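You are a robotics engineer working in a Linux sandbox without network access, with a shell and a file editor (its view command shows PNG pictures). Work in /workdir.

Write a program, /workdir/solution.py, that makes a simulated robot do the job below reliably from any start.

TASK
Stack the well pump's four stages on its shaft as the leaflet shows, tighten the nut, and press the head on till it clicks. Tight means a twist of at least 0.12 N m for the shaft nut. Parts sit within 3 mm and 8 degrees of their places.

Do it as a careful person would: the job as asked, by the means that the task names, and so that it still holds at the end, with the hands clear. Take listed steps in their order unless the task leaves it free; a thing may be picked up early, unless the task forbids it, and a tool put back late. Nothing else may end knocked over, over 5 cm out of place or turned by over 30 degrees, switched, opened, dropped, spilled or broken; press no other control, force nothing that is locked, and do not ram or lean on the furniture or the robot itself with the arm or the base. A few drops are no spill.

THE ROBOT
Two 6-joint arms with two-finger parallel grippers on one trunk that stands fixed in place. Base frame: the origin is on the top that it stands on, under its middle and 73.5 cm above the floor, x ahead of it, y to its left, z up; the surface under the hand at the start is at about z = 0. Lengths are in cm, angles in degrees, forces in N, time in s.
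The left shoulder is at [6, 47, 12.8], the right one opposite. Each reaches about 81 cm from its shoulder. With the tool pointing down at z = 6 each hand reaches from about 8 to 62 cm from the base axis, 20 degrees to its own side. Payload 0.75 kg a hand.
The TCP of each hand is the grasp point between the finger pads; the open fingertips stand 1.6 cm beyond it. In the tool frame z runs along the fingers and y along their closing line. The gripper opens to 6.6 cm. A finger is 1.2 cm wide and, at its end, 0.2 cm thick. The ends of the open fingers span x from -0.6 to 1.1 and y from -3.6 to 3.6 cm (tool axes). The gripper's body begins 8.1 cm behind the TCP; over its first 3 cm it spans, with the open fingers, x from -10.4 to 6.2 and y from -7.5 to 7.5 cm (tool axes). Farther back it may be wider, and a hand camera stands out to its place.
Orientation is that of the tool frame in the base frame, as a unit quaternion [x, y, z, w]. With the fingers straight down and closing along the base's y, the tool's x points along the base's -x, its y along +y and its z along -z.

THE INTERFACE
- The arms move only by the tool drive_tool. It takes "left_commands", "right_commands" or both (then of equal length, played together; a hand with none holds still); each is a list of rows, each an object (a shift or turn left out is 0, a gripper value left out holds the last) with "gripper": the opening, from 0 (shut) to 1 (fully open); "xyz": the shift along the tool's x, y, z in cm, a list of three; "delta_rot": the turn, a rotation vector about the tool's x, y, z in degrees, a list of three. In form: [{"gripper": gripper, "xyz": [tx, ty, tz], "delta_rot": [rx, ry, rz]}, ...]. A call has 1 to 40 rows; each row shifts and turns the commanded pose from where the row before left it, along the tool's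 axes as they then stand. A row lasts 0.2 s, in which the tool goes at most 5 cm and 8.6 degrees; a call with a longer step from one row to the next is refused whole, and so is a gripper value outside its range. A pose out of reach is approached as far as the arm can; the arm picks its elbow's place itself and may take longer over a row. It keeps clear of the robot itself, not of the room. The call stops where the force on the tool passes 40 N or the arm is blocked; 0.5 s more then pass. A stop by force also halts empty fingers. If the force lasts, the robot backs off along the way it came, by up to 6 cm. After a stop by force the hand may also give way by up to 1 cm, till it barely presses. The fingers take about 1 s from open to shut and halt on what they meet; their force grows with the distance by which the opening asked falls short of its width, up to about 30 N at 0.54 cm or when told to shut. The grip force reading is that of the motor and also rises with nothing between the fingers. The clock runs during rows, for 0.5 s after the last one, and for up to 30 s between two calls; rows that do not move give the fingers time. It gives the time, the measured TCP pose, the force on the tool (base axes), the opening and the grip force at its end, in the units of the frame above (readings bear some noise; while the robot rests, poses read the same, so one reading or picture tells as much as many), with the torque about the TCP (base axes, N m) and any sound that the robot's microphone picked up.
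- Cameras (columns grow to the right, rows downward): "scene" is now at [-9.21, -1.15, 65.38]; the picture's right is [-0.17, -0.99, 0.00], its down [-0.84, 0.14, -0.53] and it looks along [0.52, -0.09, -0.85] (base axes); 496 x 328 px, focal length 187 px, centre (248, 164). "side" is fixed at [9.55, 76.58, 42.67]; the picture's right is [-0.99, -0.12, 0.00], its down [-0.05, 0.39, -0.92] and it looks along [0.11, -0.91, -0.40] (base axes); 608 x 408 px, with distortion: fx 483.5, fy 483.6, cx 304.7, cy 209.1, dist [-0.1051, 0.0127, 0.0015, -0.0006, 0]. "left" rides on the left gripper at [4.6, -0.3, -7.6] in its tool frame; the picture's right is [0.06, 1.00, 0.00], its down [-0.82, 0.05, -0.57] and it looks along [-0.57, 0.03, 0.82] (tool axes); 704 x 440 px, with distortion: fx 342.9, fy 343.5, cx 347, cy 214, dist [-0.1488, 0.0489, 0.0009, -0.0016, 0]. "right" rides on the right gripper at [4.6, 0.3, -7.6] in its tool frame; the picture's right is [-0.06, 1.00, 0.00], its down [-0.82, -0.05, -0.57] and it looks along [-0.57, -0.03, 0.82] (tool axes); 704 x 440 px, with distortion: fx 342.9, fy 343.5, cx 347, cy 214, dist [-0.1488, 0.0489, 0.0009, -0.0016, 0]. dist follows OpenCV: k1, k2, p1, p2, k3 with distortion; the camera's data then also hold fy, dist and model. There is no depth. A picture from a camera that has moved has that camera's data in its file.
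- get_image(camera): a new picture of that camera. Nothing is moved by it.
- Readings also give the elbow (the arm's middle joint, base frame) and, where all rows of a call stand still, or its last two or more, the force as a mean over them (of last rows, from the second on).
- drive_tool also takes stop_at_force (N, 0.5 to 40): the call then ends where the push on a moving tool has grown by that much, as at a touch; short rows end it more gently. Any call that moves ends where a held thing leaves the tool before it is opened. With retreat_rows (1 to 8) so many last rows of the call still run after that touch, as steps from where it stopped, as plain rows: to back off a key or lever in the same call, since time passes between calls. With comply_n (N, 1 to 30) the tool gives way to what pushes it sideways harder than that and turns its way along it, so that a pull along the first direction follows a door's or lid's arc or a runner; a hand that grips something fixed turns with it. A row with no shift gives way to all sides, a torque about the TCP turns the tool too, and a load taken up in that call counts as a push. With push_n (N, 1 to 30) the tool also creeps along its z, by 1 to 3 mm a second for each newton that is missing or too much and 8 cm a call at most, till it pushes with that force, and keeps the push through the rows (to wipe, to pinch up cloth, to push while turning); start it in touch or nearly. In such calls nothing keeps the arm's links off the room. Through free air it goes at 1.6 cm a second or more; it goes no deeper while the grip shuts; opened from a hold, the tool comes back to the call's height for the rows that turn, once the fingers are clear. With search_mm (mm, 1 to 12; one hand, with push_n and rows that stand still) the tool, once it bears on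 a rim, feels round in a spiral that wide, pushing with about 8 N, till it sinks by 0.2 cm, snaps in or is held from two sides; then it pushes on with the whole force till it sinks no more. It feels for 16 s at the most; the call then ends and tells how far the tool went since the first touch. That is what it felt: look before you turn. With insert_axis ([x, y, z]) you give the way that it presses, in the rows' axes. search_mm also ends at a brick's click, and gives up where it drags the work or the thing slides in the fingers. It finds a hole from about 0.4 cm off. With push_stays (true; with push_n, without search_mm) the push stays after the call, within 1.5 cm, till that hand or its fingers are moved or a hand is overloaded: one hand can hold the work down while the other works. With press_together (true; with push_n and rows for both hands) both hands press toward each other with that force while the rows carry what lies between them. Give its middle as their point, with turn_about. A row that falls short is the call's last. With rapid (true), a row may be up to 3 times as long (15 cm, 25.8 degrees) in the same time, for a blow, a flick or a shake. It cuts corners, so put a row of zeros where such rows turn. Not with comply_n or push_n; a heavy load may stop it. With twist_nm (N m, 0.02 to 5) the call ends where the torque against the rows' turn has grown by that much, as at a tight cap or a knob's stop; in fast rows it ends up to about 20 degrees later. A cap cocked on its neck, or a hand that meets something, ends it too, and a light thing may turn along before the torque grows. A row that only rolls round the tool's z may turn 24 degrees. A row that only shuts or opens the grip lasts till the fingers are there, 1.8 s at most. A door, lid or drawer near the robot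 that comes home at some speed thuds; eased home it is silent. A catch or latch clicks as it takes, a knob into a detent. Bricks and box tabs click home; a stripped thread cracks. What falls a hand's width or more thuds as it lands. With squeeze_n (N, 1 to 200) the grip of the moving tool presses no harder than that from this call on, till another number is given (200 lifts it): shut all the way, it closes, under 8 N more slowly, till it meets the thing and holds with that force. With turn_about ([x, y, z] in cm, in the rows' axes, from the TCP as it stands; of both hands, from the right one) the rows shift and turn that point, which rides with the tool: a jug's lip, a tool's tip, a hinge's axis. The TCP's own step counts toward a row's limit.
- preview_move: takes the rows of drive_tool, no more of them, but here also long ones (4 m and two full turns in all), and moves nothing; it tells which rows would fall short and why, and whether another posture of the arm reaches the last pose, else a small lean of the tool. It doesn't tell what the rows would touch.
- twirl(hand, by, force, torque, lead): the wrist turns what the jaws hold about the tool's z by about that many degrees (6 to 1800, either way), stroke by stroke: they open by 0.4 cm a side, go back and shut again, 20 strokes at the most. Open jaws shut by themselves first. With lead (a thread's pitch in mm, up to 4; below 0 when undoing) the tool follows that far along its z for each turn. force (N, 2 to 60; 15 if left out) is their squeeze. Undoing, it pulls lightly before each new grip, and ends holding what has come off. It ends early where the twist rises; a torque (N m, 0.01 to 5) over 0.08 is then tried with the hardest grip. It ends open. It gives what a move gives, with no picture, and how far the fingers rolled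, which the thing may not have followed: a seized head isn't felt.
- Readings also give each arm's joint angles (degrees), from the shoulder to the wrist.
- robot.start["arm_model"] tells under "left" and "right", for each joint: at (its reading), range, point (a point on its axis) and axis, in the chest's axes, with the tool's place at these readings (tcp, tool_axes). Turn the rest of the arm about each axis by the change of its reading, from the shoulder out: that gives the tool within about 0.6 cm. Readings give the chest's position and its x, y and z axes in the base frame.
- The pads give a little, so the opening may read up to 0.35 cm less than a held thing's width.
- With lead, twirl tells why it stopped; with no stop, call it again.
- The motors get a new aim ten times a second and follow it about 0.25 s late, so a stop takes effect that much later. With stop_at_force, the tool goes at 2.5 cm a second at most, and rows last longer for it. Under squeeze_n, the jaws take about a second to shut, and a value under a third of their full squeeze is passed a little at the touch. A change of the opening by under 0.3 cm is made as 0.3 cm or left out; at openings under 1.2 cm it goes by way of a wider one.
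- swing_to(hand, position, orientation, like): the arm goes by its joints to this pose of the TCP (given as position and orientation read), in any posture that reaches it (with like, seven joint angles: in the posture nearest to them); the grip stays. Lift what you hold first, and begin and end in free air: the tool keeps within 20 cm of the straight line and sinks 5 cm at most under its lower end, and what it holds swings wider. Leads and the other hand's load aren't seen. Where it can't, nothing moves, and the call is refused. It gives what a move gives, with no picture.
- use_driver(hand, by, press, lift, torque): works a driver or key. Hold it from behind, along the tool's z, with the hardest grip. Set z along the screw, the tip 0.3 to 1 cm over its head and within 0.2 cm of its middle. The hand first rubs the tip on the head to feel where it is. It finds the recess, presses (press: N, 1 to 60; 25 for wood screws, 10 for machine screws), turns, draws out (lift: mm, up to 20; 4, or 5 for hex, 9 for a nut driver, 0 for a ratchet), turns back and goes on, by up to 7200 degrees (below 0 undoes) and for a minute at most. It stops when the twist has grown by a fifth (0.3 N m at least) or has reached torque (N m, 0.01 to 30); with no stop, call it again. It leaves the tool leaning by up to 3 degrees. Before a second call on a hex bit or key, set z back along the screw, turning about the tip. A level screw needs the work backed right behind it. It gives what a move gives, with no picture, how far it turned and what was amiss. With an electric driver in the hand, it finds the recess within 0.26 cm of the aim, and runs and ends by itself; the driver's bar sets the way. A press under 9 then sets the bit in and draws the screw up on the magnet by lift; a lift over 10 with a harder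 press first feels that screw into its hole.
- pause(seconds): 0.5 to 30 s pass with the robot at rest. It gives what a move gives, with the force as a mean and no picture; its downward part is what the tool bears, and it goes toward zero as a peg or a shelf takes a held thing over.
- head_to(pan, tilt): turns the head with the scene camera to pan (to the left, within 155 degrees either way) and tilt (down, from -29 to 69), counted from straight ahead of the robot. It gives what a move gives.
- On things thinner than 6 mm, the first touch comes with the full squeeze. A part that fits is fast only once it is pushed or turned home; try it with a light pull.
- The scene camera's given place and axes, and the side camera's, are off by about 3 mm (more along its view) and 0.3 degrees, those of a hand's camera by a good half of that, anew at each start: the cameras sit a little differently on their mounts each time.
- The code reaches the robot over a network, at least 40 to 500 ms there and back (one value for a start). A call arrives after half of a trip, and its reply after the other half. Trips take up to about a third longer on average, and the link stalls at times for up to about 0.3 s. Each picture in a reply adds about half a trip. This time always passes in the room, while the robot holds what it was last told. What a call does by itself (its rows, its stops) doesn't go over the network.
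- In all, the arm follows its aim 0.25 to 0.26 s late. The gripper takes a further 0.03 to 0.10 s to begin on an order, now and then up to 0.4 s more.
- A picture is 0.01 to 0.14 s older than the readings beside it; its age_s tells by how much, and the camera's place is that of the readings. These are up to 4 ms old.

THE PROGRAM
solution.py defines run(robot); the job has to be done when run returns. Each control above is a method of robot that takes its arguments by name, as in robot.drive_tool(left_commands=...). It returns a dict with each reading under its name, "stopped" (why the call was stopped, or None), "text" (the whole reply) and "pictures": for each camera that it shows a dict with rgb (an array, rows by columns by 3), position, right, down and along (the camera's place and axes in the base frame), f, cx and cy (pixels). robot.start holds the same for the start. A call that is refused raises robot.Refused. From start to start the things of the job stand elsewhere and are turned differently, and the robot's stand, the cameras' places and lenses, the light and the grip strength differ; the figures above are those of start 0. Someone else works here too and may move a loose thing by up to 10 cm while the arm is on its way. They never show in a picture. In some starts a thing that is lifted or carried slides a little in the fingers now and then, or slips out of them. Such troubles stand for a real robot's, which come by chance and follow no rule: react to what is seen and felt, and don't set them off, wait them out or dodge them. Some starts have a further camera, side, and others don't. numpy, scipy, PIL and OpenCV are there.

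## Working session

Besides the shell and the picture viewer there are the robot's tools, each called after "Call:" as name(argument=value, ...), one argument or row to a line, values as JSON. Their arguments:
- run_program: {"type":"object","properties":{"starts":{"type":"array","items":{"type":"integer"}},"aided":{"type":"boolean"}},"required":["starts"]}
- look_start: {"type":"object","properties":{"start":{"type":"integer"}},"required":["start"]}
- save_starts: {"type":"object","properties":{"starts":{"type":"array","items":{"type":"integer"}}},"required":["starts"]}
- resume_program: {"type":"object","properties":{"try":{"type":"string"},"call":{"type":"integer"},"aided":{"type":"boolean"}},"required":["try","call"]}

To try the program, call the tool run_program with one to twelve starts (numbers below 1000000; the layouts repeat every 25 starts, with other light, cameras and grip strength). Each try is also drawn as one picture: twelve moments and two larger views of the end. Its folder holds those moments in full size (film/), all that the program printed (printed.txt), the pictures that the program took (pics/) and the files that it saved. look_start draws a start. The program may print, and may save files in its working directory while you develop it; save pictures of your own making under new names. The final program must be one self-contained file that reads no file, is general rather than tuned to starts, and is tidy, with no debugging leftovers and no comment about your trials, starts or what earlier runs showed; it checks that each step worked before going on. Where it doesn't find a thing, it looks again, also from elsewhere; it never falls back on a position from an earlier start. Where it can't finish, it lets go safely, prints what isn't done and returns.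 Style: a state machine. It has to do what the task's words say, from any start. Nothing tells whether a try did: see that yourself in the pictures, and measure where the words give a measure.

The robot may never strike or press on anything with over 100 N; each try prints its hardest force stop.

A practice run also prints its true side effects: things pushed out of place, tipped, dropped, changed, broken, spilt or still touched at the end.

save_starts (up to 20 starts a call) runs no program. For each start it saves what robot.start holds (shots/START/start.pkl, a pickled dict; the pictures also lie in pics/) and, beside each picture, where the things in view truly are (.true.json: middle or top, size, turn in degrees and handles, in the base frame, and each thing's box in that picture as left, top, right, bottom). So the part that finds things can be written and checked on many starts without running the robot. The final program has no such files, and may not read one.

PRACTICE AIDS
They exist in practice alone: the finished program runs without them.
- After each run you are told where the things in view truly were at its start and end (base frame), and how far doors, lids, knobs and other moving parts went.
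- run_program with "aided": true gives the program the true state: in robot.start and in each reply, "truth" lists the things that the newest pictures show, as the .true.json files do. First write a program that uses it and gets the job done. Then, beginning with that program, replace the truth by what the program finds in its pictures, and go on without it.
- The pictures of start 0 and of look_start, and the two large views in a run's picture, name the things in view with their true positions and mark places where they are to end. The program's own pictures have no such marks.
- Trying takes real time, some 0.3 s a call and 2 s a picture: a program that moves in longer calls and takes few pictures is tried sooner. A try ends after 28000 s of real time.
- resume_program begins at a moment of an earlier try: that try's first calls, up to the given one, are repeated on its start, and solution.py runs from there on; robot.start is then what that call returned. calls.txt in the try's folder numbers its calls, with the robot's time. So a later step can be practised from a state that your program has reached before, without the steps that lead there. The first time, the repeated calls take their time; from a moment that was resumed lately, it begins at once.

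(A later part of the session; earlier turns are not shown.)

```bash
cd /workdir; cat src/60_room.py src/70_search.py
```

```text
# ---------------------------------------------------------------- room to move

# What stands on the table, in the pump's frame: x, y, half length, half width, rounding, height.
FLOORS = ([(0, 0, *TRAY, 0, TRAY_TOP), (0, 0, *PLATE, 0, PLATE_TOP), (-3, 31.5, 1.3, 0.4, 0, 2.0)]
          + [(x, y, 0, 0, 1.2, 1.8) for x in (-10, -0.8) for y in (14, 23.2)])
FIXTURES = (FLOORS + [(*(BOLT * corner), 0, 0, 0.5, BOLT_TOP) for corner in CORNERS]
            + [(0, y, 4.5, 0, 0.5, 4.8) for y in (-43.1, 43.1)]
            + [(8.8, y, 0, 0, 0.5, 1.9) for y in (12, 17, 22, 27)])
LEAFLET_FOOT, LEAFLET_HALF_WIDTH, LEAFLET_LEAN = 19.0, 22.0, 30 * DEG
FAR = 5.0                       # things farther off than this are of no concern
# The gripper's body in the tool frame: rail, two cameras and neck.
HAND_BOXES = [((-3.3, -7.5, -11.3), (3.0, 7.5, -7.9)), ((3.0, -0.9, -9.5), (6.2, 0.9, -7.3)),
              ((-11.5, -2.6, -14.8), (-5.7, 2.6, -10.0)), ((-5.7, -3.0, -22.0), (2.5, 3.0, -11.3))]
# Sections of a finger: z, x from and to, y from and to, margin to keep.
FINGER_SECTIONS = np.array([[1.6, -0.14, 0.76, 0, 0.27, 0.0], [-2.0, -1.45, 1.6, 0.36, 1.75, 0.2],
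                            [-5.5, -2.8, 2.8, 0.7, 2.9, 0.4], [-7.9, -2.8, 2.8, 0.9, 3.2, 0.5]])


def floor_at(pump, point):
    """Height of what a part with its middle over this point rests on."""
    p = np.abs(pump.pose.inverse(point)[:2] - np.array(FLOORS)[:, :2])
    return max([0.0] + [height for (_, _, *half, rounding, height), offset in zip(FLOORS, p)
                        if np.linalg.norm(np.maximum(offset - half, 0)) < rounding + (0.6 if height > TRAY_TOP else 0.01)])


@lru_cache(maxsize=None)
def hand_cloud(opening):
    """Points on the hand in the tool frame, each with the margin that it is to keep."""
    points = []
    for low, high in HAND_BOXES:
        grid = np.stack(np.meshgrid(*[np.linspace(a, b, int((b - a) / 1.3) + 2) for a, b in zip(low, high)]), -1)
        skin = grid[np.any(np.isclose(grid, low) | np.isclose(grid, high), -1)]
        points += [(*p, 0.7) for p in skin]
    for z in 1.6 - 9.5 * np.linspace(0, 1, 13) ** 1.5:
        _, x0, x1, y0, y1, margin = [np.interp(-z, -FINGER_SECTIONS[:, 0], c) for c in FINGER_SECTIONS.T]
        points += [(x, side * (y + opening / 2), z, margin)
                   for x in np.linspace(x0, x1, 3) for y in (y0, y1) for side in (-1, 1)]
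    return np.array(points)


class Room:
    """What the arms have to keep clear of: the fixtures, the pump, the robot and the loose parts."""

    def __init__(self, pump, arms, parts):
        posts = FIXTURES + [(0, 0, 0, 0, BARREL, pump.shoulder + 0.4), (0, 0, 0, 0, 0.58, SHAFT_TOP)]
        round_ones = [(np.zeros(3), 6.5, 70)] + [(arm.shoulder, r, h) for arm in arms for r, h in ((11, 8), (8, 19))]
        for part in parts:
            cloud = part.pose(part.kind.cloud())
            round_ones.append((part.middle, np.hypot(*(cloud - part.middle)[:, :2].T).max(), cloud[:, 2].max()))
        posts += [(*pump.pose.inverse(p)[:2], 0, 0, radius, height) for p, radius, height in round_ones]
        self.posts, self.frame = np.array(posts), pump.pose.inverse

    def gaps(self, points):
        """Distance of each point from the nearest thing; negative inside it."""
        p, posts = self.frame(points), self.posts
        posts = posts[np.all(np.abs(posts[:, :2] - p[:, :2].mean(0))
                             < posts[:, 2:4] + posts[:, 4:5] + np.ptp(p[:, :2], axis=0) + FAR, 1)
                      & (posts[:, 5] > p[:, 2].min() - FAR)]
        beyond = np.abs(p[:, None, :2] - posts[:, :2]) - posts[:, 2:4]
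        side = np.hypot(*np.maximum(beyond, 0).T).T + np.minimum(beyond.max(2), 0) - posts[:, 4]
        above = p[:, 2:] - posts[:, 5]
        gaps = np.hypot(np.maximum(side, 0), np.maximum(above, 0)) + np.minimum(np.maximum(side, above), 0)
        leaflet = np.maximum((LEAFLET_FOOT - p[:, 0]) * np.cos(LEAFLET_LEAN) + p[:, 2] * np.sin(LEAFLET_LEAN),
                             np.abs(p[:, 1]) - LEAFLET_HALF_WIDTH)
        return np.minimum(np.minimum(gaps.min(1, initial=FAR), leaflet), p[:, 2])

    def clearances(self, arm, q, opening, load=None):
        """Room left round the fingertips with their load, and round the rest of the arm."""
        cloud, tool = hand_cloud(round(opening, 1)), arm.tool_at(q)
        gaps, tips = self.gaps(tool(cloud[:, :3])) - cloud[:, 3], cloud[:, 2] > -1
        elbow, wrist, _ = arm.chain(q)
        body = min(gaps[~tips].min(), self.gaps(np.linspace(wrist, elbow, 12)[:7]).min() - 3.0)
        if load is not None:
            return min(gaps[tips].min(), self.gaps(tool(load)).min()), body
        return gaps[tips].min(), body

    def route(self, arm, goal, opening, load=None):
        """Joint waypoints from where the arm is to `goal` that keep clear of everything."""
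        def clearance(q):
            return min(self.clearances(arm, q, opening, load))

        def shortfall(path):
            """By how much a way passes things closer than is comfortable."""
            worst = 0.0
            for a, b in zip(path, path[1:]):
                for q in np.linspace(a, b, int(travel_time(a, b) / (2.2 * DEG)) + 2)[1:]:
                    here, gap = arm.tool_at(q).p, clearance(q)
                    wanted = min([1.8] + [room - 0.15 + 0.2 * dist(here, end) for end, room in ends])
                    worst = max(worst, wanted - gap if gap > min(wanted, 0.2) - 0.2 else np.inf)
                    if worst >= best[0]:
                        return worst
            return worst

        def travel_time(a, b):
            return np.abs((a - b) * vec(1, 1, 1, 0.5, 0.5, 0.3)).max()
        start = arm.joints
        ends = [(arm.tool_at(q).p, clearance(q)) for q in (start, goal)]
        paths = [[start] + [arm.raised(q, h) for q, h in ((start, first), (goal, second)) if h > arm.tool_at(q).p[2] + 1]
                 + [goal] for first in (0, 11, 17, 24, 28) for second in (0, 11, 17, 24, 28)]
        best = np.inf, None
        for path in sorted(paths, key=lambda path: sum(map(travel_time, path, path[1:]))):
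            lack = shortfall(path)
            if lack < best[0]:
                best = lack, path[1:]
            if lack < 0.1:
                break
        if best[1] is None:
            raise Trouble(f"no clear way for the {arm.side} arm")
        return best[1]


# ---------------------------------------------------------------- grasps

LOOK_BACK = 5.0                 # how far the hand stands back from a grasp to look at the part
HOVER = SHAFT_TOP + 2.5         # height of a part's foot while it is lined up with the shaft


@dataclass
class Grasp:
    arm: Arm
    held: Pose                  # the part in the tool frame
    upended: bool               # a lying part is taken with its foot as its top
    spin: float                 # how the part is turned on the shaft
    opening: float

    def tool_on(self, part):
        return (part.pose * part.kind.upended if self.upended else part.pose) * self.held.inverse


def stood_back(tool, by=LOOK_BACK):
    return tool.shifted(-by * tool.axis)


def posture_cost(room, arm, poses, opening):
    """How awkward some tool poses are; infinite if one is out of reach or touches anything."""
    postures = [arm.solve(pose, spare=0.5) for pose in poses]
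    if any(q is None for q in postures):
        return np.inf
    cost = 0.0
    for q in postures:
        tips, body = room.clearances(arm, q, opening)
        if tips < -0.15 or body < 0:
            return np.inf
        stretch = dist(arm.chain(q)[1], arm.shoulder)
        cost = max(cost, 0.3 * q[3] ** 2 + 0.15 * q[5] ** 2 + (max(stretch - 54, 0) / 5) ** 2
                   + 8 * max(25 * DEG - q[4], 0) + 12 * max(0.3 - tips, 0) + 1.5 * max(1 - body, 0))
    return cost


def plan_grasp(room, pump, arms, part, seat, near=None):
    """The least awkward way to take a part and set it on the shaft; `near` favours a tool pose."""
    kind = part.kind
    opening = min(kind.width + 1.1, JAW)

    def tool_in_part(spin, tilt):
        axes = hand_axes(spin * DEG, tilt * DEG)
        return Pose((kind.height / 2 if part.lying else kind.grip) * UP - axes @ PAD, axes)

    @lru_cache(maxsize=None)
    def placing_cost(arm, heading, tilt):
        tools = [Pose(pump.at(z), pump.pose.R) * tool_in_part(heading, tilt) for z in (seat + 1.0, HOVER)]
        return posture_cost(room, arm, tools + [stood_back(tools[0], 4)], opening)

    if part.lying:
        level = heading_of(part.pose.R[2, :2]) / DEG
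        ways = [(upended, (-level if upended else level) + side, tilt) for upended in (False, True)
                for side in (0, 180) for tilt in (-65, -55, -45, 45, 55, 65)]
    else:
        ways = [(False, spin, tilt) for spin in range(0, 360, 60 if kind.gripped_by_flats else 15)
                for tilt in (-40, -20, 0, 10, 16, 22, 28, 32, 36, 40, 44, 48, 52)]
    options = []
    for upended, spin, tilt in ways:
        grasp = Grasp(None, tool_in_part(spin, tilt).inverse, upended, 0.0, opening)
        tool = grasp.tool_on(part)
        cost = ((tilt - 16) / 22) ** 2 if not part.lying else (abs(tilt) - 45) / 20
        if near:
            cost += 1.5 * np.linalg.norm(rot_vector(tool.R @ near.R.T))
        options += [(cost, arm, grasp, tool, spin, tilt) for arm in arms if arm.solve(tool) is not None]
    best = np.inf, None
    for cost, arm, grasp, tool, spin, tilt in sorted(options, key=lambda option: option[0]):
        if cost >= best[0]:
            break
        headings = range(spin % 60, 360, 60) if kind.keyed else range(0, 360, 15)
        placing, heading = min((placing_cost(arm, heading, tilt), heading) for heading in headings)
        if cost + placing < best[0]:
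            cost += placing + posture_cost(room, arm, [tool, stood_back(tool), tool.shifted(3 * UP)], opening)
            sight = np.linspace(stood_back(tool)(arm.camera_mount().p), part.middle + kind.height / 2 * UP, 20)
            cost += 4 * max(1 - room.gaps(sight[:-4]).min(), 0)
            if cost < best[0]:
                best = cost, replace(grasp, arm=arm, spin=(heading - spin) * DEG)
    return best


# ---------------------------------------------------------------- finding parts

CELL, SEARCH_LEVEL = 0.1, 3.0   # grid and height of the top view in which parts are sought
CONVINCING = 0.5                # least score of a part that is believed


def ring_kernel(inner, outer):
    """Weights that sum up, round a ring, how well the edges run along it."""
    x, y = np.meshgrid(*2 * [CELL * np.arange(-int(outer / CELL), int(outer / CELL) + 1)], indexing="ij")
    ring = (inner <= np.hypot(x, y)) & (np.hypot(x, y) <= outer)
    return ring * np.exp(2j * np.arctan2(y, x)) / ring.sum()


def round_things(view, middle, reach):
    """Pixels at which something round lies within `reach` of a point, each with whether it is large."""
    x, y = np.meshgrid(*2 * [np.arange(-reach - 3, reach + 3, CELL)], indexing="ij")
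    local = view.pose.inverse(np.stack([x + middle[0], y + middle[1], np.full_like(x, SEARCH_LEVEL)], -1))
    pixels = view.pixels(local.astype(np.float32))
    shown = view.shows(pixels) & (np.linalg.norm(local, axis=-1) < np.minimum(2 * local[..., 2], 45))
    top = cv2.GaussianBlur(np.log(view.sample(view.light, pixels) + 0.04), (0, 0), 1.0)
    slope = cv2.Scharr(top, -1, 0, 1) + 1j * cv2.Scharr(top, -1, 1, 0)
    grain = shown * (slope ** 2).sum(2) / ((np.abs(slope) ** 2).sum(2) + 1)
    found = []
    for large, rim, apart in ((True, (2.35, 3.05), 41), (False, (0.5, 1.0), 17)):
        roundness = sum(cv2.filter2D(np.float32(part(grain)), -1, part(ring_kernel(*rim))) for part in (np.real, np.imag))
        peaks = (roundness > 0.2) & (roundness == cv2.dilate(roundness, np.ones((apart, apart))))
        found += [(pixel, large) for pixel in pixels[peaks & shown & (np.hypot(x, y) < reach)]]
    return found


def resting_poses(kind, view, pump, pixel):
    """The ways in which a part that shows at a pixel may rest there."""
    spot = view.ground(pixel, TRAY_TOP + kind.wall)[0]
    floor = floor_at(pump, spot)
    poses = [Pose(view.ground(pixel, floor + kind.wall)[0] - kind.wall * UP)]
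    inside = pump.on_tray(spot)
    if kind.large and -4.2 < inside < 0.8:
        inward = unit(vec(*[pump.on_tray(spot + 0.1 * e) - inside for e in np.eye(3)]))
        lean = np.arctan2(TRAY_TOP, kind.radius + np.clip(-inside - 0.6, 0, kind.radius))
        R = rot(lean * np.cross(inward, UP))
        top = view.ground(pixel, kind.radius * np.sin(lean) + kind.wall * np.cos(lean))[0]
        poses.append(Pose(top - kind.wall * R[:, 2], R))
    if kind.rolls:
        middle = view.ground(pixel, floor + kind.width / 2)[0]
        for R in (rot_z(a * DEG) @ rot_y(np.pi / 2) @ rot_z(np.pi / 2) for a in range(0, 180, 15)):
            poses.append(Pose(middle - kind.height / 2 * R[:, 2], R))
    return poses


def identify(view, pump, pixel, kinds):
    """The part that best explains what a picture shows at a pixel."""
    guesses = []
    for kind in kinds:
        options = [Part(kind, pose) for pose in resting_poses(kind, view, pump, pixel)]
        for part in options:
            part.slide(view, 1.0 if kind.large else 0.6)
        for lying in (False, True):
            guesses += sorted((part for part in options if part.lying == lying), key=lambda part: -part.score)[:2]
    for part in guesses:
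        part.score -= part.off_colour(view)
    guesses = sorted(guesses, key=lambda part: -part.score)[:4]
    for part in guesses:
        part.locate(view)
    return max(guesses, key=lambda part: part.score)


def distinct(parts):
    """Of parts that overlap, keeps the large before the small and then the most convincing."""
    kept = []
    for part in sorted(parts, key=lambda part: (not part.kind.large, -part.score)):
        if not any(part.overlaps(other) for other in kept):
            kept.append(part)
    return kept


def find_parts(view, pump, room, middle, reach):
    """The loose parts that a picture shows within `reach` of a point; `room` holds only what is fixed."""
    parts = []
    for pixel, large in round_things(view, middle, reach):
        spot = view.ground(pixel, SEARCH_LEVEL)
        if room.gaps(np.linspace(spot[0], view.pose.p, 40)).min() < -0.3 or any(
                part.kind.large and part.hides(view.ground(pixel, 1.5), view)[0] for part in parts):
            continue
        part = identify(view, pump, pixel, [kind for kind in KINDS if kind.large == large])
        if part.score > CONVINCING:
            parts.append(part)
    return distinct(parts)
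```

```bash
cd /workdir; cat src/80_job.py; cat dev/common.py
```

```text
# ---------------------------------------------------------------- the job

# Looks at the pump that calibrate an arm: turn from the arm's bearing, tilt of the tool, its height,
# and how far the line of sight lies below and beside the fingers (degrees and cm).
CALIBRATION_LOOKS = [(0, 15, 25, 18, 0), (45, 10, 24, 12, 8), (-45, 10, 24, 12, -8),
                     (-30, 35, 23, 15, 10), (30, 35, 23, 15, -10), (0, 0, 23, 22, 0)]


class Job:
    """The state machine: each state is a method that returns the next one."""

    def __init__(self, robot):
        self.robot = robot
        self.arms = [Arm(robot, "right"), Arm(robot, "left")]
        self.pump = None
        self.loose = []             # parts known to lie about
        self.done = 0               # number of parts on the shaft
        self.part = self.grasp = self.axis = None

    # -- helpers

    @property
    def kind(self):
        return STACK[self.done][0]

    @property
    def seat(self):
        return STACK[self.done][1]

    @property
    def arm(self):
        return self.grasp.arm

    @property
    def held(self):
        return self.arm.tool * self.grasp.held

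    def room(self, without=None):
        return Room(self.pump, self.arms, [part for part in self.loose if part is not without])

    def go(self, arm, goal, jaws=None, load=None):
        """Takes an arm to a tool pose by a clear way."""
        q = arm.through([goal])[0]
        opening = max(arm.opening, jaws or 0)
        arm.follow(self.room().route(arm, q, opening, load), 1.0 if load is None else 0.7, jaws, still=2)
        arm.trim()

    @staticmethod
    def parking(arm):
        out = np.sign(arm.shoulder[1]) * 10 * DEG
        return Pose(arm.shoulder * vec(1, 1, 0) + rot_z(out) @ vec(24, 0, 25), hand_axes(out, 0))

    def make_way_for(self, arm):
        for other in self.arms:
            if other is not arm and dist(other.tool.p, self.parking(other).p) > 5:
                self.go(other, self.parking(other))

    def look_at(self, arm, target, turn, tilt, height, below, beside=0):
        """A picture of a point from the nearest viewpoint to the given one that the arm can take."""
        for lean in range(tilt, 56, 5):
            axes = hand_axes(arm.bearing(target) + turn * DEG, lean * DEG)
            ray = axes @ vec(-np.sin(below * DEG), np.tan(beside * DEG), np.cos(below * DEG))
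            mount = axes @ arm.camera_mount().p
            goal = Pose(target + ray * (height + mount[2] - target[2]) / ray[2] - mount, axes)
            if posture_cost(self.room(), arm, [goal], JAW) < np.inf:
                self.make_way_for(arm)
                self.go(arm, goal, JAW)
                return arm.look()
        return None

    def tool_for(self, foot, spin=0.0):
        """The tool pose that holds the part upright on the shaft's axis with its foot at a height."""
        return Pose(self.axis + foot * UP, self.pump.pose.R @ rot_z(self.grasp.spin + spin)) * self.grasp.held.inverse

    # -- states

    def clear_view(self):
        for arm in self.arms:
            arm.rest()
            arm.follow([arm.raised(arm.joints, 25)] + arm.through([self.parking(arm)]))
        return self.seek_pump

    def seek_pump(self):
        for pan, tilt in ((0, 55), (-12, 50), (12, 60)):
            self.robot.head_to(pan=pan, tilt=tilt)
            self.pump = find_pump(View(self.robot.get_image(camera="scene")["pictures"]["scene"]))
            if self.pump:
                return self.calibrate
        raise Trouble("the pump was not found")

    def calibrate(self):
        for arm in self.arms:
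            for look in 2 * CALIBRATION_LOOKS:
                if len(arm.sightings) == len(CALIBRATION_LOOKS):
                    break
                view = self.look_at(arm, self.pump.at(4), *look)
                if view and not arm.finger_fit:
                    arm.find_fingers(view)
                if view and arm.finger_fit:
                    self.pump.sight(arm, view, max(7 / (1 + 0.8 * len(arm.sightings)), 1) * DEG)
            if len(arm.sightings) < 4:
                raise Trouble(f"the {arm.side} arm could not be calibrated")
        return self.survey

    def choose(self):
        plans = [(*plan_grasp(self.room(part), self.pump, self.arms, part, self.seat), part)
                 for part in self.loose if part.kind is self.kind]
        cost, self.grasp, self.part = min(plans, key=lambda plan: plan[0], default=(np.inf, None, None))
        if self.grasp is None:
            raise Trouble(f"no {self.kind.name} can be reached")
        self.make_way_for(self.arm)
        return self.inspect

    def inspect(self):
        for _ in range(3):
            self.go(self.arm, stood_back(self.grasp.tool_on(self.part)), JAW)
            self.part.locate(self.arm.look(), 1.2)
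            if self.part.support < 0.4:
                raise Trouble(f"the {self.kind.name} is not where it was")
            cost, grasp = plan_grasp(self.room(self.part), self.pump, [self.arm], self.part, self.seat, self.arm.tool)
            if grasp is None:
                raise Trouble(f"the {self.kind.name} cannot be reached")
            self.grasp = grasp
            change = stood_back(grasp.tool_on(self.part)).offset_from(self.arm.tool)
            if np.linalg.norm(change[:3]) < 2 and np.linalg.norm(change[3:]) < 16 * DEG:
                break
        return self.pick

    def pick(self):
        arm, kind, grasp = self.arm, self.kind, self.grasp
        tool = grasp.tool_on(self.part)
        near = stood_back(tool, min(kind.height - kind.grip + 0.8, 2.2))
        arm.glide(near, jaws=grasp.opening, still=2)
        arm.trim()
        arm.settle(near, PAD, 0.12, 0.25, tries=3)
        arm.glide(tool, pace=0.2)
        if arm.tool(PAD)[2] - tool(PAD)[2] > 0.55:
            raise Trouble(f"the fingers met something beside the {kind.name}")
        arm.trim()
        arm.settle(tool, PAD, 0.18, 0.18, tries=2)
        arm.set_jaws(0, still=1)
        if not kind.width - 0.55 < arm.opening < kind.width + 0.3:
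            raise Trouble(f"the {kind.name} was missed")
        grasp.held = arm.tool.inverse * (self.part.pose * kind.upended if grasp.upended else self.part.pose)
        grasp.held.p[1] = 0
        self.loose.remove(self.part)
        arm.glide(arm.tool.shifted(3 * UP))
        arm.trim()
        return self.carry

    def carry(self):
        self.axis = self.pump.pose.p
        self.go(self.arm, self.tool_for(HOVER), load=self.grasp.held(self.kind.cloud()))
        return self.line_up

    def line_up(self):
        arm = self.arm
        view = arm.look()
        self.part.pose = self.held
        self.part.locate_held(view, arm.tool)
        if arm.opening < self.kind.width - 0.55 or self.part.support < 0.35:
            raise Trouble(f"the {self.kind.name} is not in the fingers")
        self.grasp.held = arm.tool.inverse * self.part.pose
        self.axis = self.pump.find_tip(view, lambda points: self.part.hides(points, view))
        return self.lower

    def lower(self):
        arm, foot = self.arm, self.grasp.held.p
        arm.glide(self.tool_for(SHAFT_TOP + 1.0))
        arm.trim()
        arm.settle(self.tool_for(SHAFT_TOP + 0.5), foot, 0.06, 0.25)
        blocked = 0
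        while True:
            height = self.held.p[2]
            goal = max(height - (0.8 if height > HEX_TOP - 0.8 else 2.0), self.seat - 0.8)
            arm.glide(self.tool_for(goal), pace=0.25)
            print('  lower', round(goal, 2), (self.held.p - self.axis).round(2))
            if self.held.p[2] - goal > 0.45:
                if self.held.p[2] < self.seat + 0.3:
                    return self.release
                blocked += 1
                if blocked > 3:
                    raise Trouble(f"the {self.kind.name} does not go down")
                self.wiggle()
            elif goal == self.seat - 0.8:
                return self.release

    def wiggle(self):
        height = self.held.p[2] - 0.6
        poses = []
        for a in np.linspace(0, 4 * np.pi, 17):
            spin = self.kind.keyed * a * np.sin(a) * 0.8 * DEG
            poses.append(self.tool_for(height, spin).shifted(0.03 * a * vec(np.cos(a), np.sin(a), 0)))
        self.arm.glide(*poses, pace=0.12)
        print('  wiggle', (self.held.p - self.axis).round(2))

    def release(self):
        arm, kind = self.arm, self.kind
        arm.follow([arm.joints], still=0)
        arm.set_jaws(self.grasp.opening, still=1)
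        arm.glide(stood_back(arm.tool), pace=0.5, still=2)
        arm.trim()
        return self.check

    def check(self):
        self.part.pose = Pose(self.pump.at(self.seat), self.pump.pose.R @ rot_z(self.grasp.spin))
        view = self.arm.look()
        self.part.refine(view, self.part.pose, Pose(self.part.pose.p), (0.05, 0.05, 0.4, 2 * DEG, 2 * DEG, 5 * DEG))
        print('  seated', (self.part.pose.p - self.pump.pose.p).round(2), round(self.part.support, 2))
        if self.kind.radius == BARREL:
            self.pump.shoulder = self.seat + self.kind.wall
        self.done += 1
        return self.choose if self.done < len(STACK) else None




import pickle, time, io, traceback, os
np.set_printoptions(suppress=True, linewidth=200)
KINDS_T={'stage impeller':IMPELLER,'steel spacer':SPACER,'stage diffuser':DIFFUSER,'bronze bush':BUSH,'bearing spider':SPIDER,'shaft washer':WASHER,'shaft nut':NUT}
class Proxy:
    def __init__(s,robot,n=0,start=None):
        s._r=robot; s.n=n; s.start=start or robot.start; s.Refused=robot.Refused; s.last=robot.start
    def __getattr__(s,name):
        f=getattr(s._r,name)
        def g(**k):
            s.n+=1
            r=f(**k); s.last=r
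            t=r.get('text','')
            if r.get('stopped') or 'short' in t or r.get('sound') or 'sound' in t or 'hear' in t: print('   !call',s.n,name,r.get('stopped'),'|',t[:130].replace('\n',' '),'|',[l for l in t.split('\n') if 'sound' in l or 'hear' in l or 'short' in l][:3])
            return r
        return g
class Pk(pickle.Pickler):
    def persistent_id(s,o):
        if isinstance(o,Proxy) or type(o).__name__=='Fake': return 'robot'
        if isinstance(o,Kind): return 'g:'+o.name.upper()
        if isinstance(o,type) and globals().get(o.__name__) is o and o.__module__==Job.__module__: return 'g:'+o.__name__
class Upk(pickle.Unpickler):
    def persistent_load(s,i): return s.robot if i=='robot' else globals()[i[2:]]
def dump(o,path):
    with open(path,'wb') as f: Pk(f).dump(o)
def undump(path,robot=None):
    u=Upk(open(path,'rb')); u.robot=robot; return u.load()
LOG=[]; NOW={}
_look=Arm.look
def look(self):
    v=_look(self); j=NOW.get('job')
    LOG.append(dict(state=NOW.get('state'),done=j.done,n=self.robot.n,side=self.side,joints=v.joints,opening=v.opening,errors=self.errors.copy(),open=v.open>0,
        pic=dict(rgb=v.rgb,f=v.focal[0],fy=v.focal[1],cx=v.centre[0],cy=v.centre[1],dist=v.lens,position=v.pose.p,right=v.pose.R[:,0],down=v.pose.R[:,1],along=v.pose.R[:,2]),
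        tool=self.tool,pump=j.pump.pose,part=j.part and Part(j.part.kind,j.part.pose),held=j.grasp and j.grasp.held,truth=self.reply.get('truth')))
    return v
Arm.look=look
def true_parts(T):
    parts=[]
    for t in T:
        k=KINDS_T.get(t['name'],HEAD); c=np.array(t['centre']); tilt=t['tilt']
        R=rot_z(t['yaw']*DEG)
        if 60<tilt<120: R=rot_y(-np.pi/2)
        elif 3<tilt<60: R=rot_y(tilt*DEG*np.sign(c[0]-35))@R
        parts.append(Part(k,Pose(c-R[:,2]*k.height/2,R)))
    return parts
def near_truth(job,p):
    T=[t for t in job.robot.last.get('truth') or [] if KINDS_T.get(t['name'],HEAD) is job.part.kind]
    if not T: return ''
    t=min(T,key=lambda t:dist(t['centre'],p)); return f"truth {t['centre']} yaw {t['yaw']} tilt {t['tilt']}"
def report(job,name):
    if name in ('inspect','line_up','check') and job.part:
        P=job.part; g=job.grasp
        print('  ',P.kind.name,g.arm.side,'mid',P.middle.round(2),'yaw %.0f tilt %.1f sup %.2f'%(heading_of(P.pose.R[:,0])/DEG,np.arccos(np.clip(P.pose.axis[2],-1,1))/DEG,P.support),near_truth(job,P.middle),
              'tooltilt %.0f'%(np.arctan2(-g.held.R[0,2],-g.held.R[2,2])/DEG), ('axis',(job.axis-job.pump.pose.p).round(2)) if name=='line_up' else '')
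    if name=='pick': print('   open',job.arm.opening,'force',job.arm.reply[job.arm.side+'_finger_force'],'pad in part',job.grasp.held.inverse(PAD).round(2))
def dev_loop(job,state,stop=lambda job,name:False):
    NOW['job']=job; t0=time.time()
    try:
        while state:
            name=state.__name__; NOW['state']=name
            for a in job.arms: a.reply={k:v for k,v in a.reply.items() if k!='pictures'}
            dump((job,name,job.robot.n),'ck_%04d_%s_%d.pkl'%(job.robot.n,name,job.done))
            if stop(job,name): break
            print('[%d] t=%.0f real=%.0f %s %d'%(job.robot.n,job.robot.last.get('t',0),time.time()-t0,name,job.done))
            state=job.advance(state) if hasattr(job,'advance') else state(); report(job,name)
    except Exception: traceback.print_exc(); print(traceback.format_exc()[-600:])
    dump(LOG,'log.pkl')
def resume(robot,path):
    px=Proxy(robot); job,name,n=undump(path,px); px.n=n; job.robot=px
    return job,getattr(job,name)
```

```bash
cd /workdir; cat dev/n2.py; echo -----; cat dev/n3.py; echo -----; cat dev/s1.py dev/a1.py dev/r.py; cat res.sh build.sh env.py ed.py det0.py det1.py
```

```text
def tr(job,tag,a=None):
    a=a or job.arm; a.look(); print('   TRUTH',tag,[(t['name'],t['centre'],t['yaw'],t['tilt']) for t in a.reply.get('truth',[]) if t['name'] in('shaft nut','shaft washer','bearing spider') or 'head' in t['name']])
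def tail(r): return [l for l in r['text'].split('\n') if not l.startswith(('left','right_','chest','head pan','t:','right joints'))], {k:v for k,v in r.items() if not k.startswith(('left','right','chest','pic','text','truth','head'))}
def st(job,tag):
    a=job.arm; r=a.reply; h=job.held
    print('  ',tag,'foot',(h.p-job.axis).round(2),'yaw %.1f'%(wrap(heading_of(h.R[:,0])-job.grasp.spin)/DEG),'tilt %.1f'%(np.arccos(min(h.axis[2],1))/DEG),'open',a.opening,'F',r[a.side+'_ft_force'],'M',r[a.side+'_moment'],'lag',((a.aim-a.joints)/DEG).round(2),*(tail(r) if tail(r)[0] else ()))
def lower(self):
    arm,foot=self.arm,self.grasp.held.p
    toward=unit((arm.camera_at(arm.joints).p-self.axis)*vec(1,1,0)); side=np.cross(UP,toward)
    if self.kind in (WASHER,NUT):
        for a,b in ((0,0),(1,0),(-1,0),(0,1),(0,-1),(2,0),(1,1),(1,-1),(-2,0)):
            off=0.11*(a*toward+b*side)
            arm.glide(self.tool_for(SHAFT_TOP + 0.9).shifted(off)); arm.trim()
            arm.settle(self.tool_for(SHAFT_TOP + 0.4).shifted(off), foot, 0.06, 0.2,tries=4); st(self,'hover %d %d'%(a,b))
            arm.glide(self.tool_for(17.3).shifted(off),pace=0.15); st(self,'down')
            if self.held.p[2]<17.85: break
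            down=(arm.tool.R.T@-UP).round(4).tolist()
            r=arm.read(self.robot.drive_tool(**{arm.side+'_commands':[{}]*2},push_n=4,search_mm=3,insert_axis=down)); st(self,'search t=%.1f'%r['t']); tr(self,'search')
            arm.rest()
            if self.held.p[2]<17.85: break
        return self.release
    arm.glide(self.tool_for(SHAFT_TOP + 0.3)); arm.trim()
    arm.settle(self.tool_for(17.8), foot, 0.06, 0.25); st(self,'hover')
    arm.glide(self.tool_for(16.6),pace=0.1); st(self,'head down')
    return self.press
_check=Job.check
def check(self):
    nxt=_check(self)
    if self.part.kind is NUT: self.done-=1; return self.tighten
    return nxt
def tighten(self):
    arm=self.arm
    opts=[]
    for tilt in (0,2,4,6,8):
        for k in range(6):
            R=turn_onto(-UP,hand_axes(arm.bearing(self.axis),tilt*DEG)[:,2])@hand_axes(self.grasp.spin+k*60*DEG,0)
            tool=Pose(self.axis+18.2*UP-1.6*R[:,2],R); q=arm.solve(tool)
            if q is not None: opts.append((tilt+abs(q[5]+120*DEG),tool))
    tool=min(opts,key=lambda o:o[0])[1]; TIP=vec(0,0,1.6); E=vec(0,0,0,0,0,1)
    arm.follow(arm.through([tool.shifted(3*UP)]),jaws=2.5); arm.trim(); arm.glide(tool); arm.trim(); arm.settle(tool,TIP,0.08,0.15,tries=4)
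    print('   roll',arm.joints/DEG)
    for k in range(12):
        q=arm.aim.copy()
        try:
            r=arm.drive([q]+[q+E*a*DEG for a in np.linspace(0,240,12)[1:]],1.22,twist_nm=0.1)
        except Stopped as e:
            print('   stop',e,(arm.joints/DEG).round(1),LAST[0][arm.side+'_gripper_width']); break
        print('   stroke',k,r['t'],(arm.tool(TIP)-self.axis).round(2),((arm.aim-arm.joints)/DEG).round(1),arm.opening,r[arm.side+'_finger_force'],r[arm.side+'_moment'],tail(r)[0])
        r=arm.drive([arm.aim]+[q+E*a*DEG for a in np.linspace(240,0,12)[1:]],2.5)
        tool=tool.shifted(-0.08*UP); print('     back',r['t'],(arm.tool(TIP)-self.axis).round(2),((arm.aim-arm.joints)/DEG).round(1))
        arm.settle(tool,TIP,0.15,0.25,tries=2)
    tr(self,'run down')
    arm.set_jaws(0,still=1); q=arm.aim.copy(); q0=arm.joints[5]
    for d in (1,2,3,4,6,8,10,13,16,20):
        r=arm.drive([q+E*d*DEG]); print('   cmd',d,'roll %.2f lag %.2f'%((arm.joints[5]-q0)/DEG,(arm.aim[5]-arm.joints[5])/DEG),arm.opening,r[arm.side+'_moment'],tail(r)[0])
        if (arm.aim[5]-arm.joints[5])/DEG>2.0: break
    tr(self,'proved')
    arm.follow([arm.joints],still=0); arm.set_jaws(2.6); arm.glide(arm.tool.shifted(3*UP))
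    self.done+=1
    return self.choose
def press(self):
    arm=self.arm; q=arm.joints.copy(); P=self.grasp.held.p; arm.bias*=0.5
    def clicked(): return bool(tail(arm.reply)[0])
    try:
        for f in (12,18,24):
            arm.push(q,P,-f*UP); st(self,'push %d'%f)
        tr(self,'pushed')
        arm.push(q,P,0*UP); st(self,'push 0')
        arm.push(q,P,5*UP); st(self,'pull 5'); tr(self,'pulled')
        if self.held.p[2]<17.3: print('   FAST'); arm.push(q,P,0*UP); return self.release
        arm.glide(self.tool_for(17.6)); arm.glide(self.tool_for(16.6),pace=0.1); st(self,'down again')
        down=(arm.tool.R.T@-UP).round(4).tolist()
        r=arm.read(self.robot.drive_tool(**{arm.side+'_commands':[{}]*12},push_n=30,search_mm=3,insert_axis=down)); st(self,'push_n'); tr(self,'push_n')
        arm.rest()
        if not 'click' in r['text']:
            arm.set_jaws(4.6); arm.glide(arm.tool.shifted(2.5*UP)); arm.trim(); tr(self,'free')
            tool=Pose(self.axis+21.4*UP-arm.tool.R@PAD,arm.tool.R)
            arm.glide(tool.shifted(0.7*UP),jaws=2.9); arm.trim(); arm.settle(tool,PAD,0.08,0.2,tries=3); arm.glide(tool.shifted(-0.9*UP),pace=0.1); q=arm.joints.copy()
            for f in (20,30,37):
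                arm.push(q,PAD,-f*UP); st(self,'top %d'%f); print('     pad',(arm.tool(PAD)-self.axis).round(2))
    except Stopped as e: print(e); print(tail(LAST[0]))
    arm.follow([arm.joints],0.3)
    return self.release
LAST=[None]
_rest=Arm.rest
def rest(self): LAST[0]=self.reply; _rest(self)
Arm.rest=rest
Job.lower=lower; Job.tighten=tighten; Job.press=press; Job.check=check
def run(robot):
    job,state=resume(robot,CK)
    dev_loop(job,state,STOP)
-----
def tr(job,tag,a=None):
    a=a or job.arm; a.look(); print('   TRUTH',tag,[(t['name'][-6:],t['centre'],t['yaw'],t['tilt']) for t in a.reply.get('truth',[]) if t['name'] in('shaft washer','bearing spider','discharge head')])
def tail(r): return [l for l in r['text'].split('\n') if not l.startswith(('left','right_','chest','head pan','t:','right joints'))], {k:v for k,v in r.items() if not k.startswith(('left','right','chest','pic','text','truth','head'))}
def st(job,tag):
    a=job.arm; r=a.reply; h=job.held
    print('  ',tag,'foot',(h.p-job.axis).round(2),'tilt %.1f'%(np.arccos(min(h.axis[2],1))/DEG),'F',r[a.side+'_ft_force'],*(tail(r) if tail(r)[0] else ()))
def lower(self):
    arm,foot=self.arm,self.grasp.held.p
    if self.kind is WASHER:
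        side=unit(self.tool_for(18).R[:,1]*vec(1,1,0)); out=np.cross(side,UP)
        def at(z,along,across,lean):
            return Pose(self.axis+z*UP+along*out+across*side,rot(-lean*DEG*side)@self.pump.pose.R@rot_z(self.grasp.spin))*self.grasp.held.inverse
        print(out,side,at(18,0,0,10).axis,at(18,0,0,0).axis)
        for b in (0,0.15,-0.15,0.08,-0.08,0):
            arm.glide(at(SHAFT_TOP+1.0,-0.2,b,11)); arm.trim()
            arm.settle(at(SHAFT_TOP+0.45,-0.2,b,11), foot, 0.08, 0.15,tries=3); st(self,'hover %.2f'%b)
            arm.glide(at(SHAFT_TOP-0.2,-0.2,b,11),at(SHAFT_TOP-0.4,0.15,b,11),at(SHAFT_TOP-0.8,0,0,6),pace=0.06); st(self,'   down')
        tr(self,'washer')
        return self.release
    arm.glide(self.tool_for(SHAFT_TOP + 0.3)); arm.trim()
    arm.settle(self.tool_for(17.8), foot, 0.06, 0.25); st(self,'hover')
    arm.glide(self.tool_for(16.8),pace=0.1); st(self,'head down')
    return self.press
_check=Job.check
def check(self):
    nxt=_check(self)
    if self.part.kind is WASHER: self.done+=1
    return nxt
def press(self):
    arm=self.arm; q=arm.joints.copy(); P=self.grasp.held(3*UP); lat=np.zeros(3)
    def clicked(): return bool(tail(arm.reply)[0])
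    def go():
        nonlocal lat
        for f in (5,8,11,14,17,20,23):
            off=(arm.tool(P)-self.axis)*vec(1,1,0); lat=np.clip(lat-15*off,-7,7)
            arm.push(q,P,lat-f*UP); st(self,'push %d lat %s top %s'%(f,lat.round(1),(arm.tool(P)-self.axis).round(2)))
            if clicked(): return
        tr(self,'pushed')
        for a in range(0,360,90):
            arm.push(q,P,lat-22*UP+rot_z(a*DEG)@vec(4,5,0)); st(self,'rock %d top %s'%(a,(arm.tool(P)-self.axis).round(2)))
            if clicked(): return
        tr(self,'rocked')
        arm.follow([arm.joints],0.3)
        arm.set_jaws(4.6); arm.glide(arm.tool.shifted(2.5*UP)); arm.trim(); tr(self,'free')
        tool=Pose(self.axis+21.4*UP-arm.tool.R@PAD,arm.tool.R)
        arm.glide(tool.shifted(0.7*UP),jaws=2.9); arm.trim(); arm.settle(tool,PAD,0.08,0.2,tries=3); arm.glide(tool.shifted(-0.9*UP),pace=0.1); q2=arm.joints.copy()
        for f in (20,30,37):
            arm.push(q2,PAD,-f*UP); st(self,'top %d'%f); print('     pad',(arm.tool(PAD)-self.axis).round(2))
            if clicked(): return
    try: go()
    except Stopped as e: print(e); print(tail(LAST[0]))
    tr(self,'end')
    arm.follow([arm.joints],0.3)
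    return self.release
LAST=[None]
_rest=Arm.rest
def rest(self): LAST[0]=self.reply; _rest(self)
Arm.rest=rest
Job.lower=lower; Job.press=press; Job.check=check
def run(robot):
    job,state=resume(robot,CK)
    dev_loop(job,state,STOP)
-----
SPOTS=[(9,6),(9,24),(9,39),(-13,39),(-19,30),(-16,9)]
def survey(self):
    for arm in self.arms[::-1]:
        for x,y in SPOTS: self.look_at(arm,self.pump.pose(vec(x,np.sign(arm.shoulder[1])*y,TRAY_TOP)),0,-10,23,20)
    print('pump',self.pump.pose.p.round(2),round(heading_of(self.pump.pose.R[:,0])/DEG,1),[(len(a.sightings),(a.errors[:6]/DEG).round(1),a.errors[6:9].round(1)) for a in self.arms])
Job.survey=survey
def run(robot):
    t=time.time(); job=Job(Proxy(robot)); dev_loop(job,job.clear_view); print('wall',t%10000,time.time()%10000)
def run(robot):
    px=Proxy(robot); job=Job(px); T=robot.start['truth']
    y0=[t for t in T if t['name']=='shaft washer'][0]['centre'][1]-31.5
    def seek_pump():
        job.pump=Pump(Pose(vec(35.2,y0,0))); return job.calibrate
    def survey():
        job.loose=true_parts(T)
        if not any(p.kind is HEAD for p in job.loose): job.loose.append(Part(HEAD,Pose(vec(36.2,-24.6,1.2))))
        return job.choose
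    job.seek_pump=seek_pump; Job.survey=staticmethod(survey)
    Job.seek_pump=staticmethod(seek_pump); del job.seek_pump
    dev_loop(job,job.clear_view,lambda j,n: j.done==3)
def run(robot):
    job,state=resume(robot,CK)
    dev_loop(job,state,STOP)
#!/bin/bash
# res.sh <ck path> <stop expr> [dev file]
cd /workdir; printf "CK='%s'\nSTOP=lambda j,n: %s\n" "/workdir/$1" "$2" > dev/_p.py; ./build.sh dev/common.py dev/_p.py ${3:-dev/r.py}
#!/bin/bash
cd /workdir; cat src/*.py "$@" > solution.py; python3 -c "import ast;ast.parse(open('solution.py').read())"; wc -l solution.py
import sys,glob
exec(''.join(open(f).read() for f in sorted(glob.glob('/workdir/src/*.py'))))
exec(open('/workdir/dev/common.py').read())
from fake import Fake
from tools import *; from dbg import *
def mkview(l):
    v=View(l['pic']); v.open=l['open'].astype(np.float32); return v
def show(v,P,half=None,scale=3,extra=None):
    half=half or int(400/scale/1.0/ 1)
    im,box=crop(v,P.middle,half,scale)
    overlay(v,P.edges(v)[:,0],scale,box,im=im)
    if extra is not None: overlay(v,extra,scale,box,color=(0,255,0),im=im)
    return im
def sub(f,*pairs):
    f='/workdir/'+f; s=open(f).read()
    for a,b in zip(pairs[::2],pairs[1::2]):
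        assert a in s,(f,a)
        s=s.replace(a,b)
    open(f,'w').write(s)
def between(f,a,b,new):
    f='/workdir/'+f; s=open(f).read(); i=s.index(a); j=s.index(b,i) if b else len(s)
    open(f,'w').write(s[:i]+new+s[j:])
exec(open('/workdir/env.py').read())
from tr import truth
import collections
Y0={s:y for y,ss in {-15:(14,22),-10:(0,1,2,3,5,7,9,17,20,21,23,24),-5:(16,),0:(4,8,10,11,12,13,15,18),5:(6,19)}.items() for s in ss}
def all_truth(LL,s):
    T={}
    for t in [t for l in LL for t in l['truth'] or []]:
        if t['name'] in KINDS_T or t['name']=='discharge head': T[t['name'],tuple(np.round(t['centre']))]=t
    P=true_parts(T.values()); off=LL[-1]['pump']*Pose(-vec(35.2,Y0[s%25],0))
    for p in P: p.pose=off*p.pose
    return P
if __name__=='__main__':
  S=collections.defaultdict(list); t0=time.time()
  for s in (2,7,14,10):
    LL=undump(f'runs/019_start{s}/log.pkl'); L=[l for l in LL if l['state']=='survey']; P=all_truth(LL,s); pump=Pump(L[0]['pump'])
    best={id(p):0 for p in P}
    for l in L:
        v=mkview(l)
        for px,large,c,r in round_things(v,pump):
            d=[dist(v.ground(px,p.middle[2]+p.kind.height/2*(not p.lying))[0][:2],p.middle[:2]) +99*((p.kind.radius>2)!=large) for p in P]; k=np.argmin(d)
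            if d[k]<1.0+large*0.5: S[P[k].kind.name+'L'*int(P[k].lying)].append(np.r_[c,r,d[k]]); best[id(P[k])]=max(best[id(P[k])],r)
            else: S['false%d'%large].append(np.r_[c,r,0])
    print(s,len(P),[(p.kind.name,round(float(best[id(p)]),2)) for p in P if best[id(p)]<0.4])
  print(time.time()-t0)
  for k,a in S.items():
    a=np.array(a); print(k,len(a),*[np.percentile(a[:,i],[3,50,97]).round(2) for i in range(5)])
exec(open('/workdir/det0.py').read().split("if __name__")[0])
R=Fake(0); arms=[Arm(R,'right'),Arm(R,'left')]
import builtins
for d in sys.argv[1:]:
    s=int(d.split('start')[1]); t0=time.time()
    LL=undump(f'{d}/log.pkl'); L=[l for l in LL if l['state']=='survey'][:12]; P=all_truth(LL[:24],s); pump=Pump(L[0]['pump']); room=Room(pump,arms,[])
    found=[]
    for i,l in enumerate(L):
        v=mkview(l); mid=v.ground(vec(352,110),2)[0]
        for p in find_parts(v,pump,room,mid,22): p.view=i; found.append(p)
    D=distinct(found); print(d,len(D),'cpu %.0f'%(time.time()-t0))
    for p in P:
        near=[f for f in found if dist(f.middle[:2],p.middle[:2])<1.2 and f.kind.large==p.kind.large]; b=[f for f in D if f in near]
        ok=b and b[0].kind is p.kind and b[0].lying==p.lying and dist(b[0].middle,p.middle)<0.6
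        if not ok or b[0].score<0.65 or any(f.kind is not p.kind for f in near): print('  ','ok ' if ok else 'BAD',p.kind.name,'L'*int(p.lying),p.middle.round(1),[(f.kind.name[:4]+'L'*int(f.lying),round(float(f.score),2),round(dist(f.middle,p.middle),1)) for f in near])
    print('   extra',[(f.kind.name+'L'*int(f.lying),pump.pose.inverse(f.middle).round(1),round(float(f.score),2),f.view) for f in D if all(dist(f.middle[:2],p.middle[:2])>1.2 for p in P)])
```

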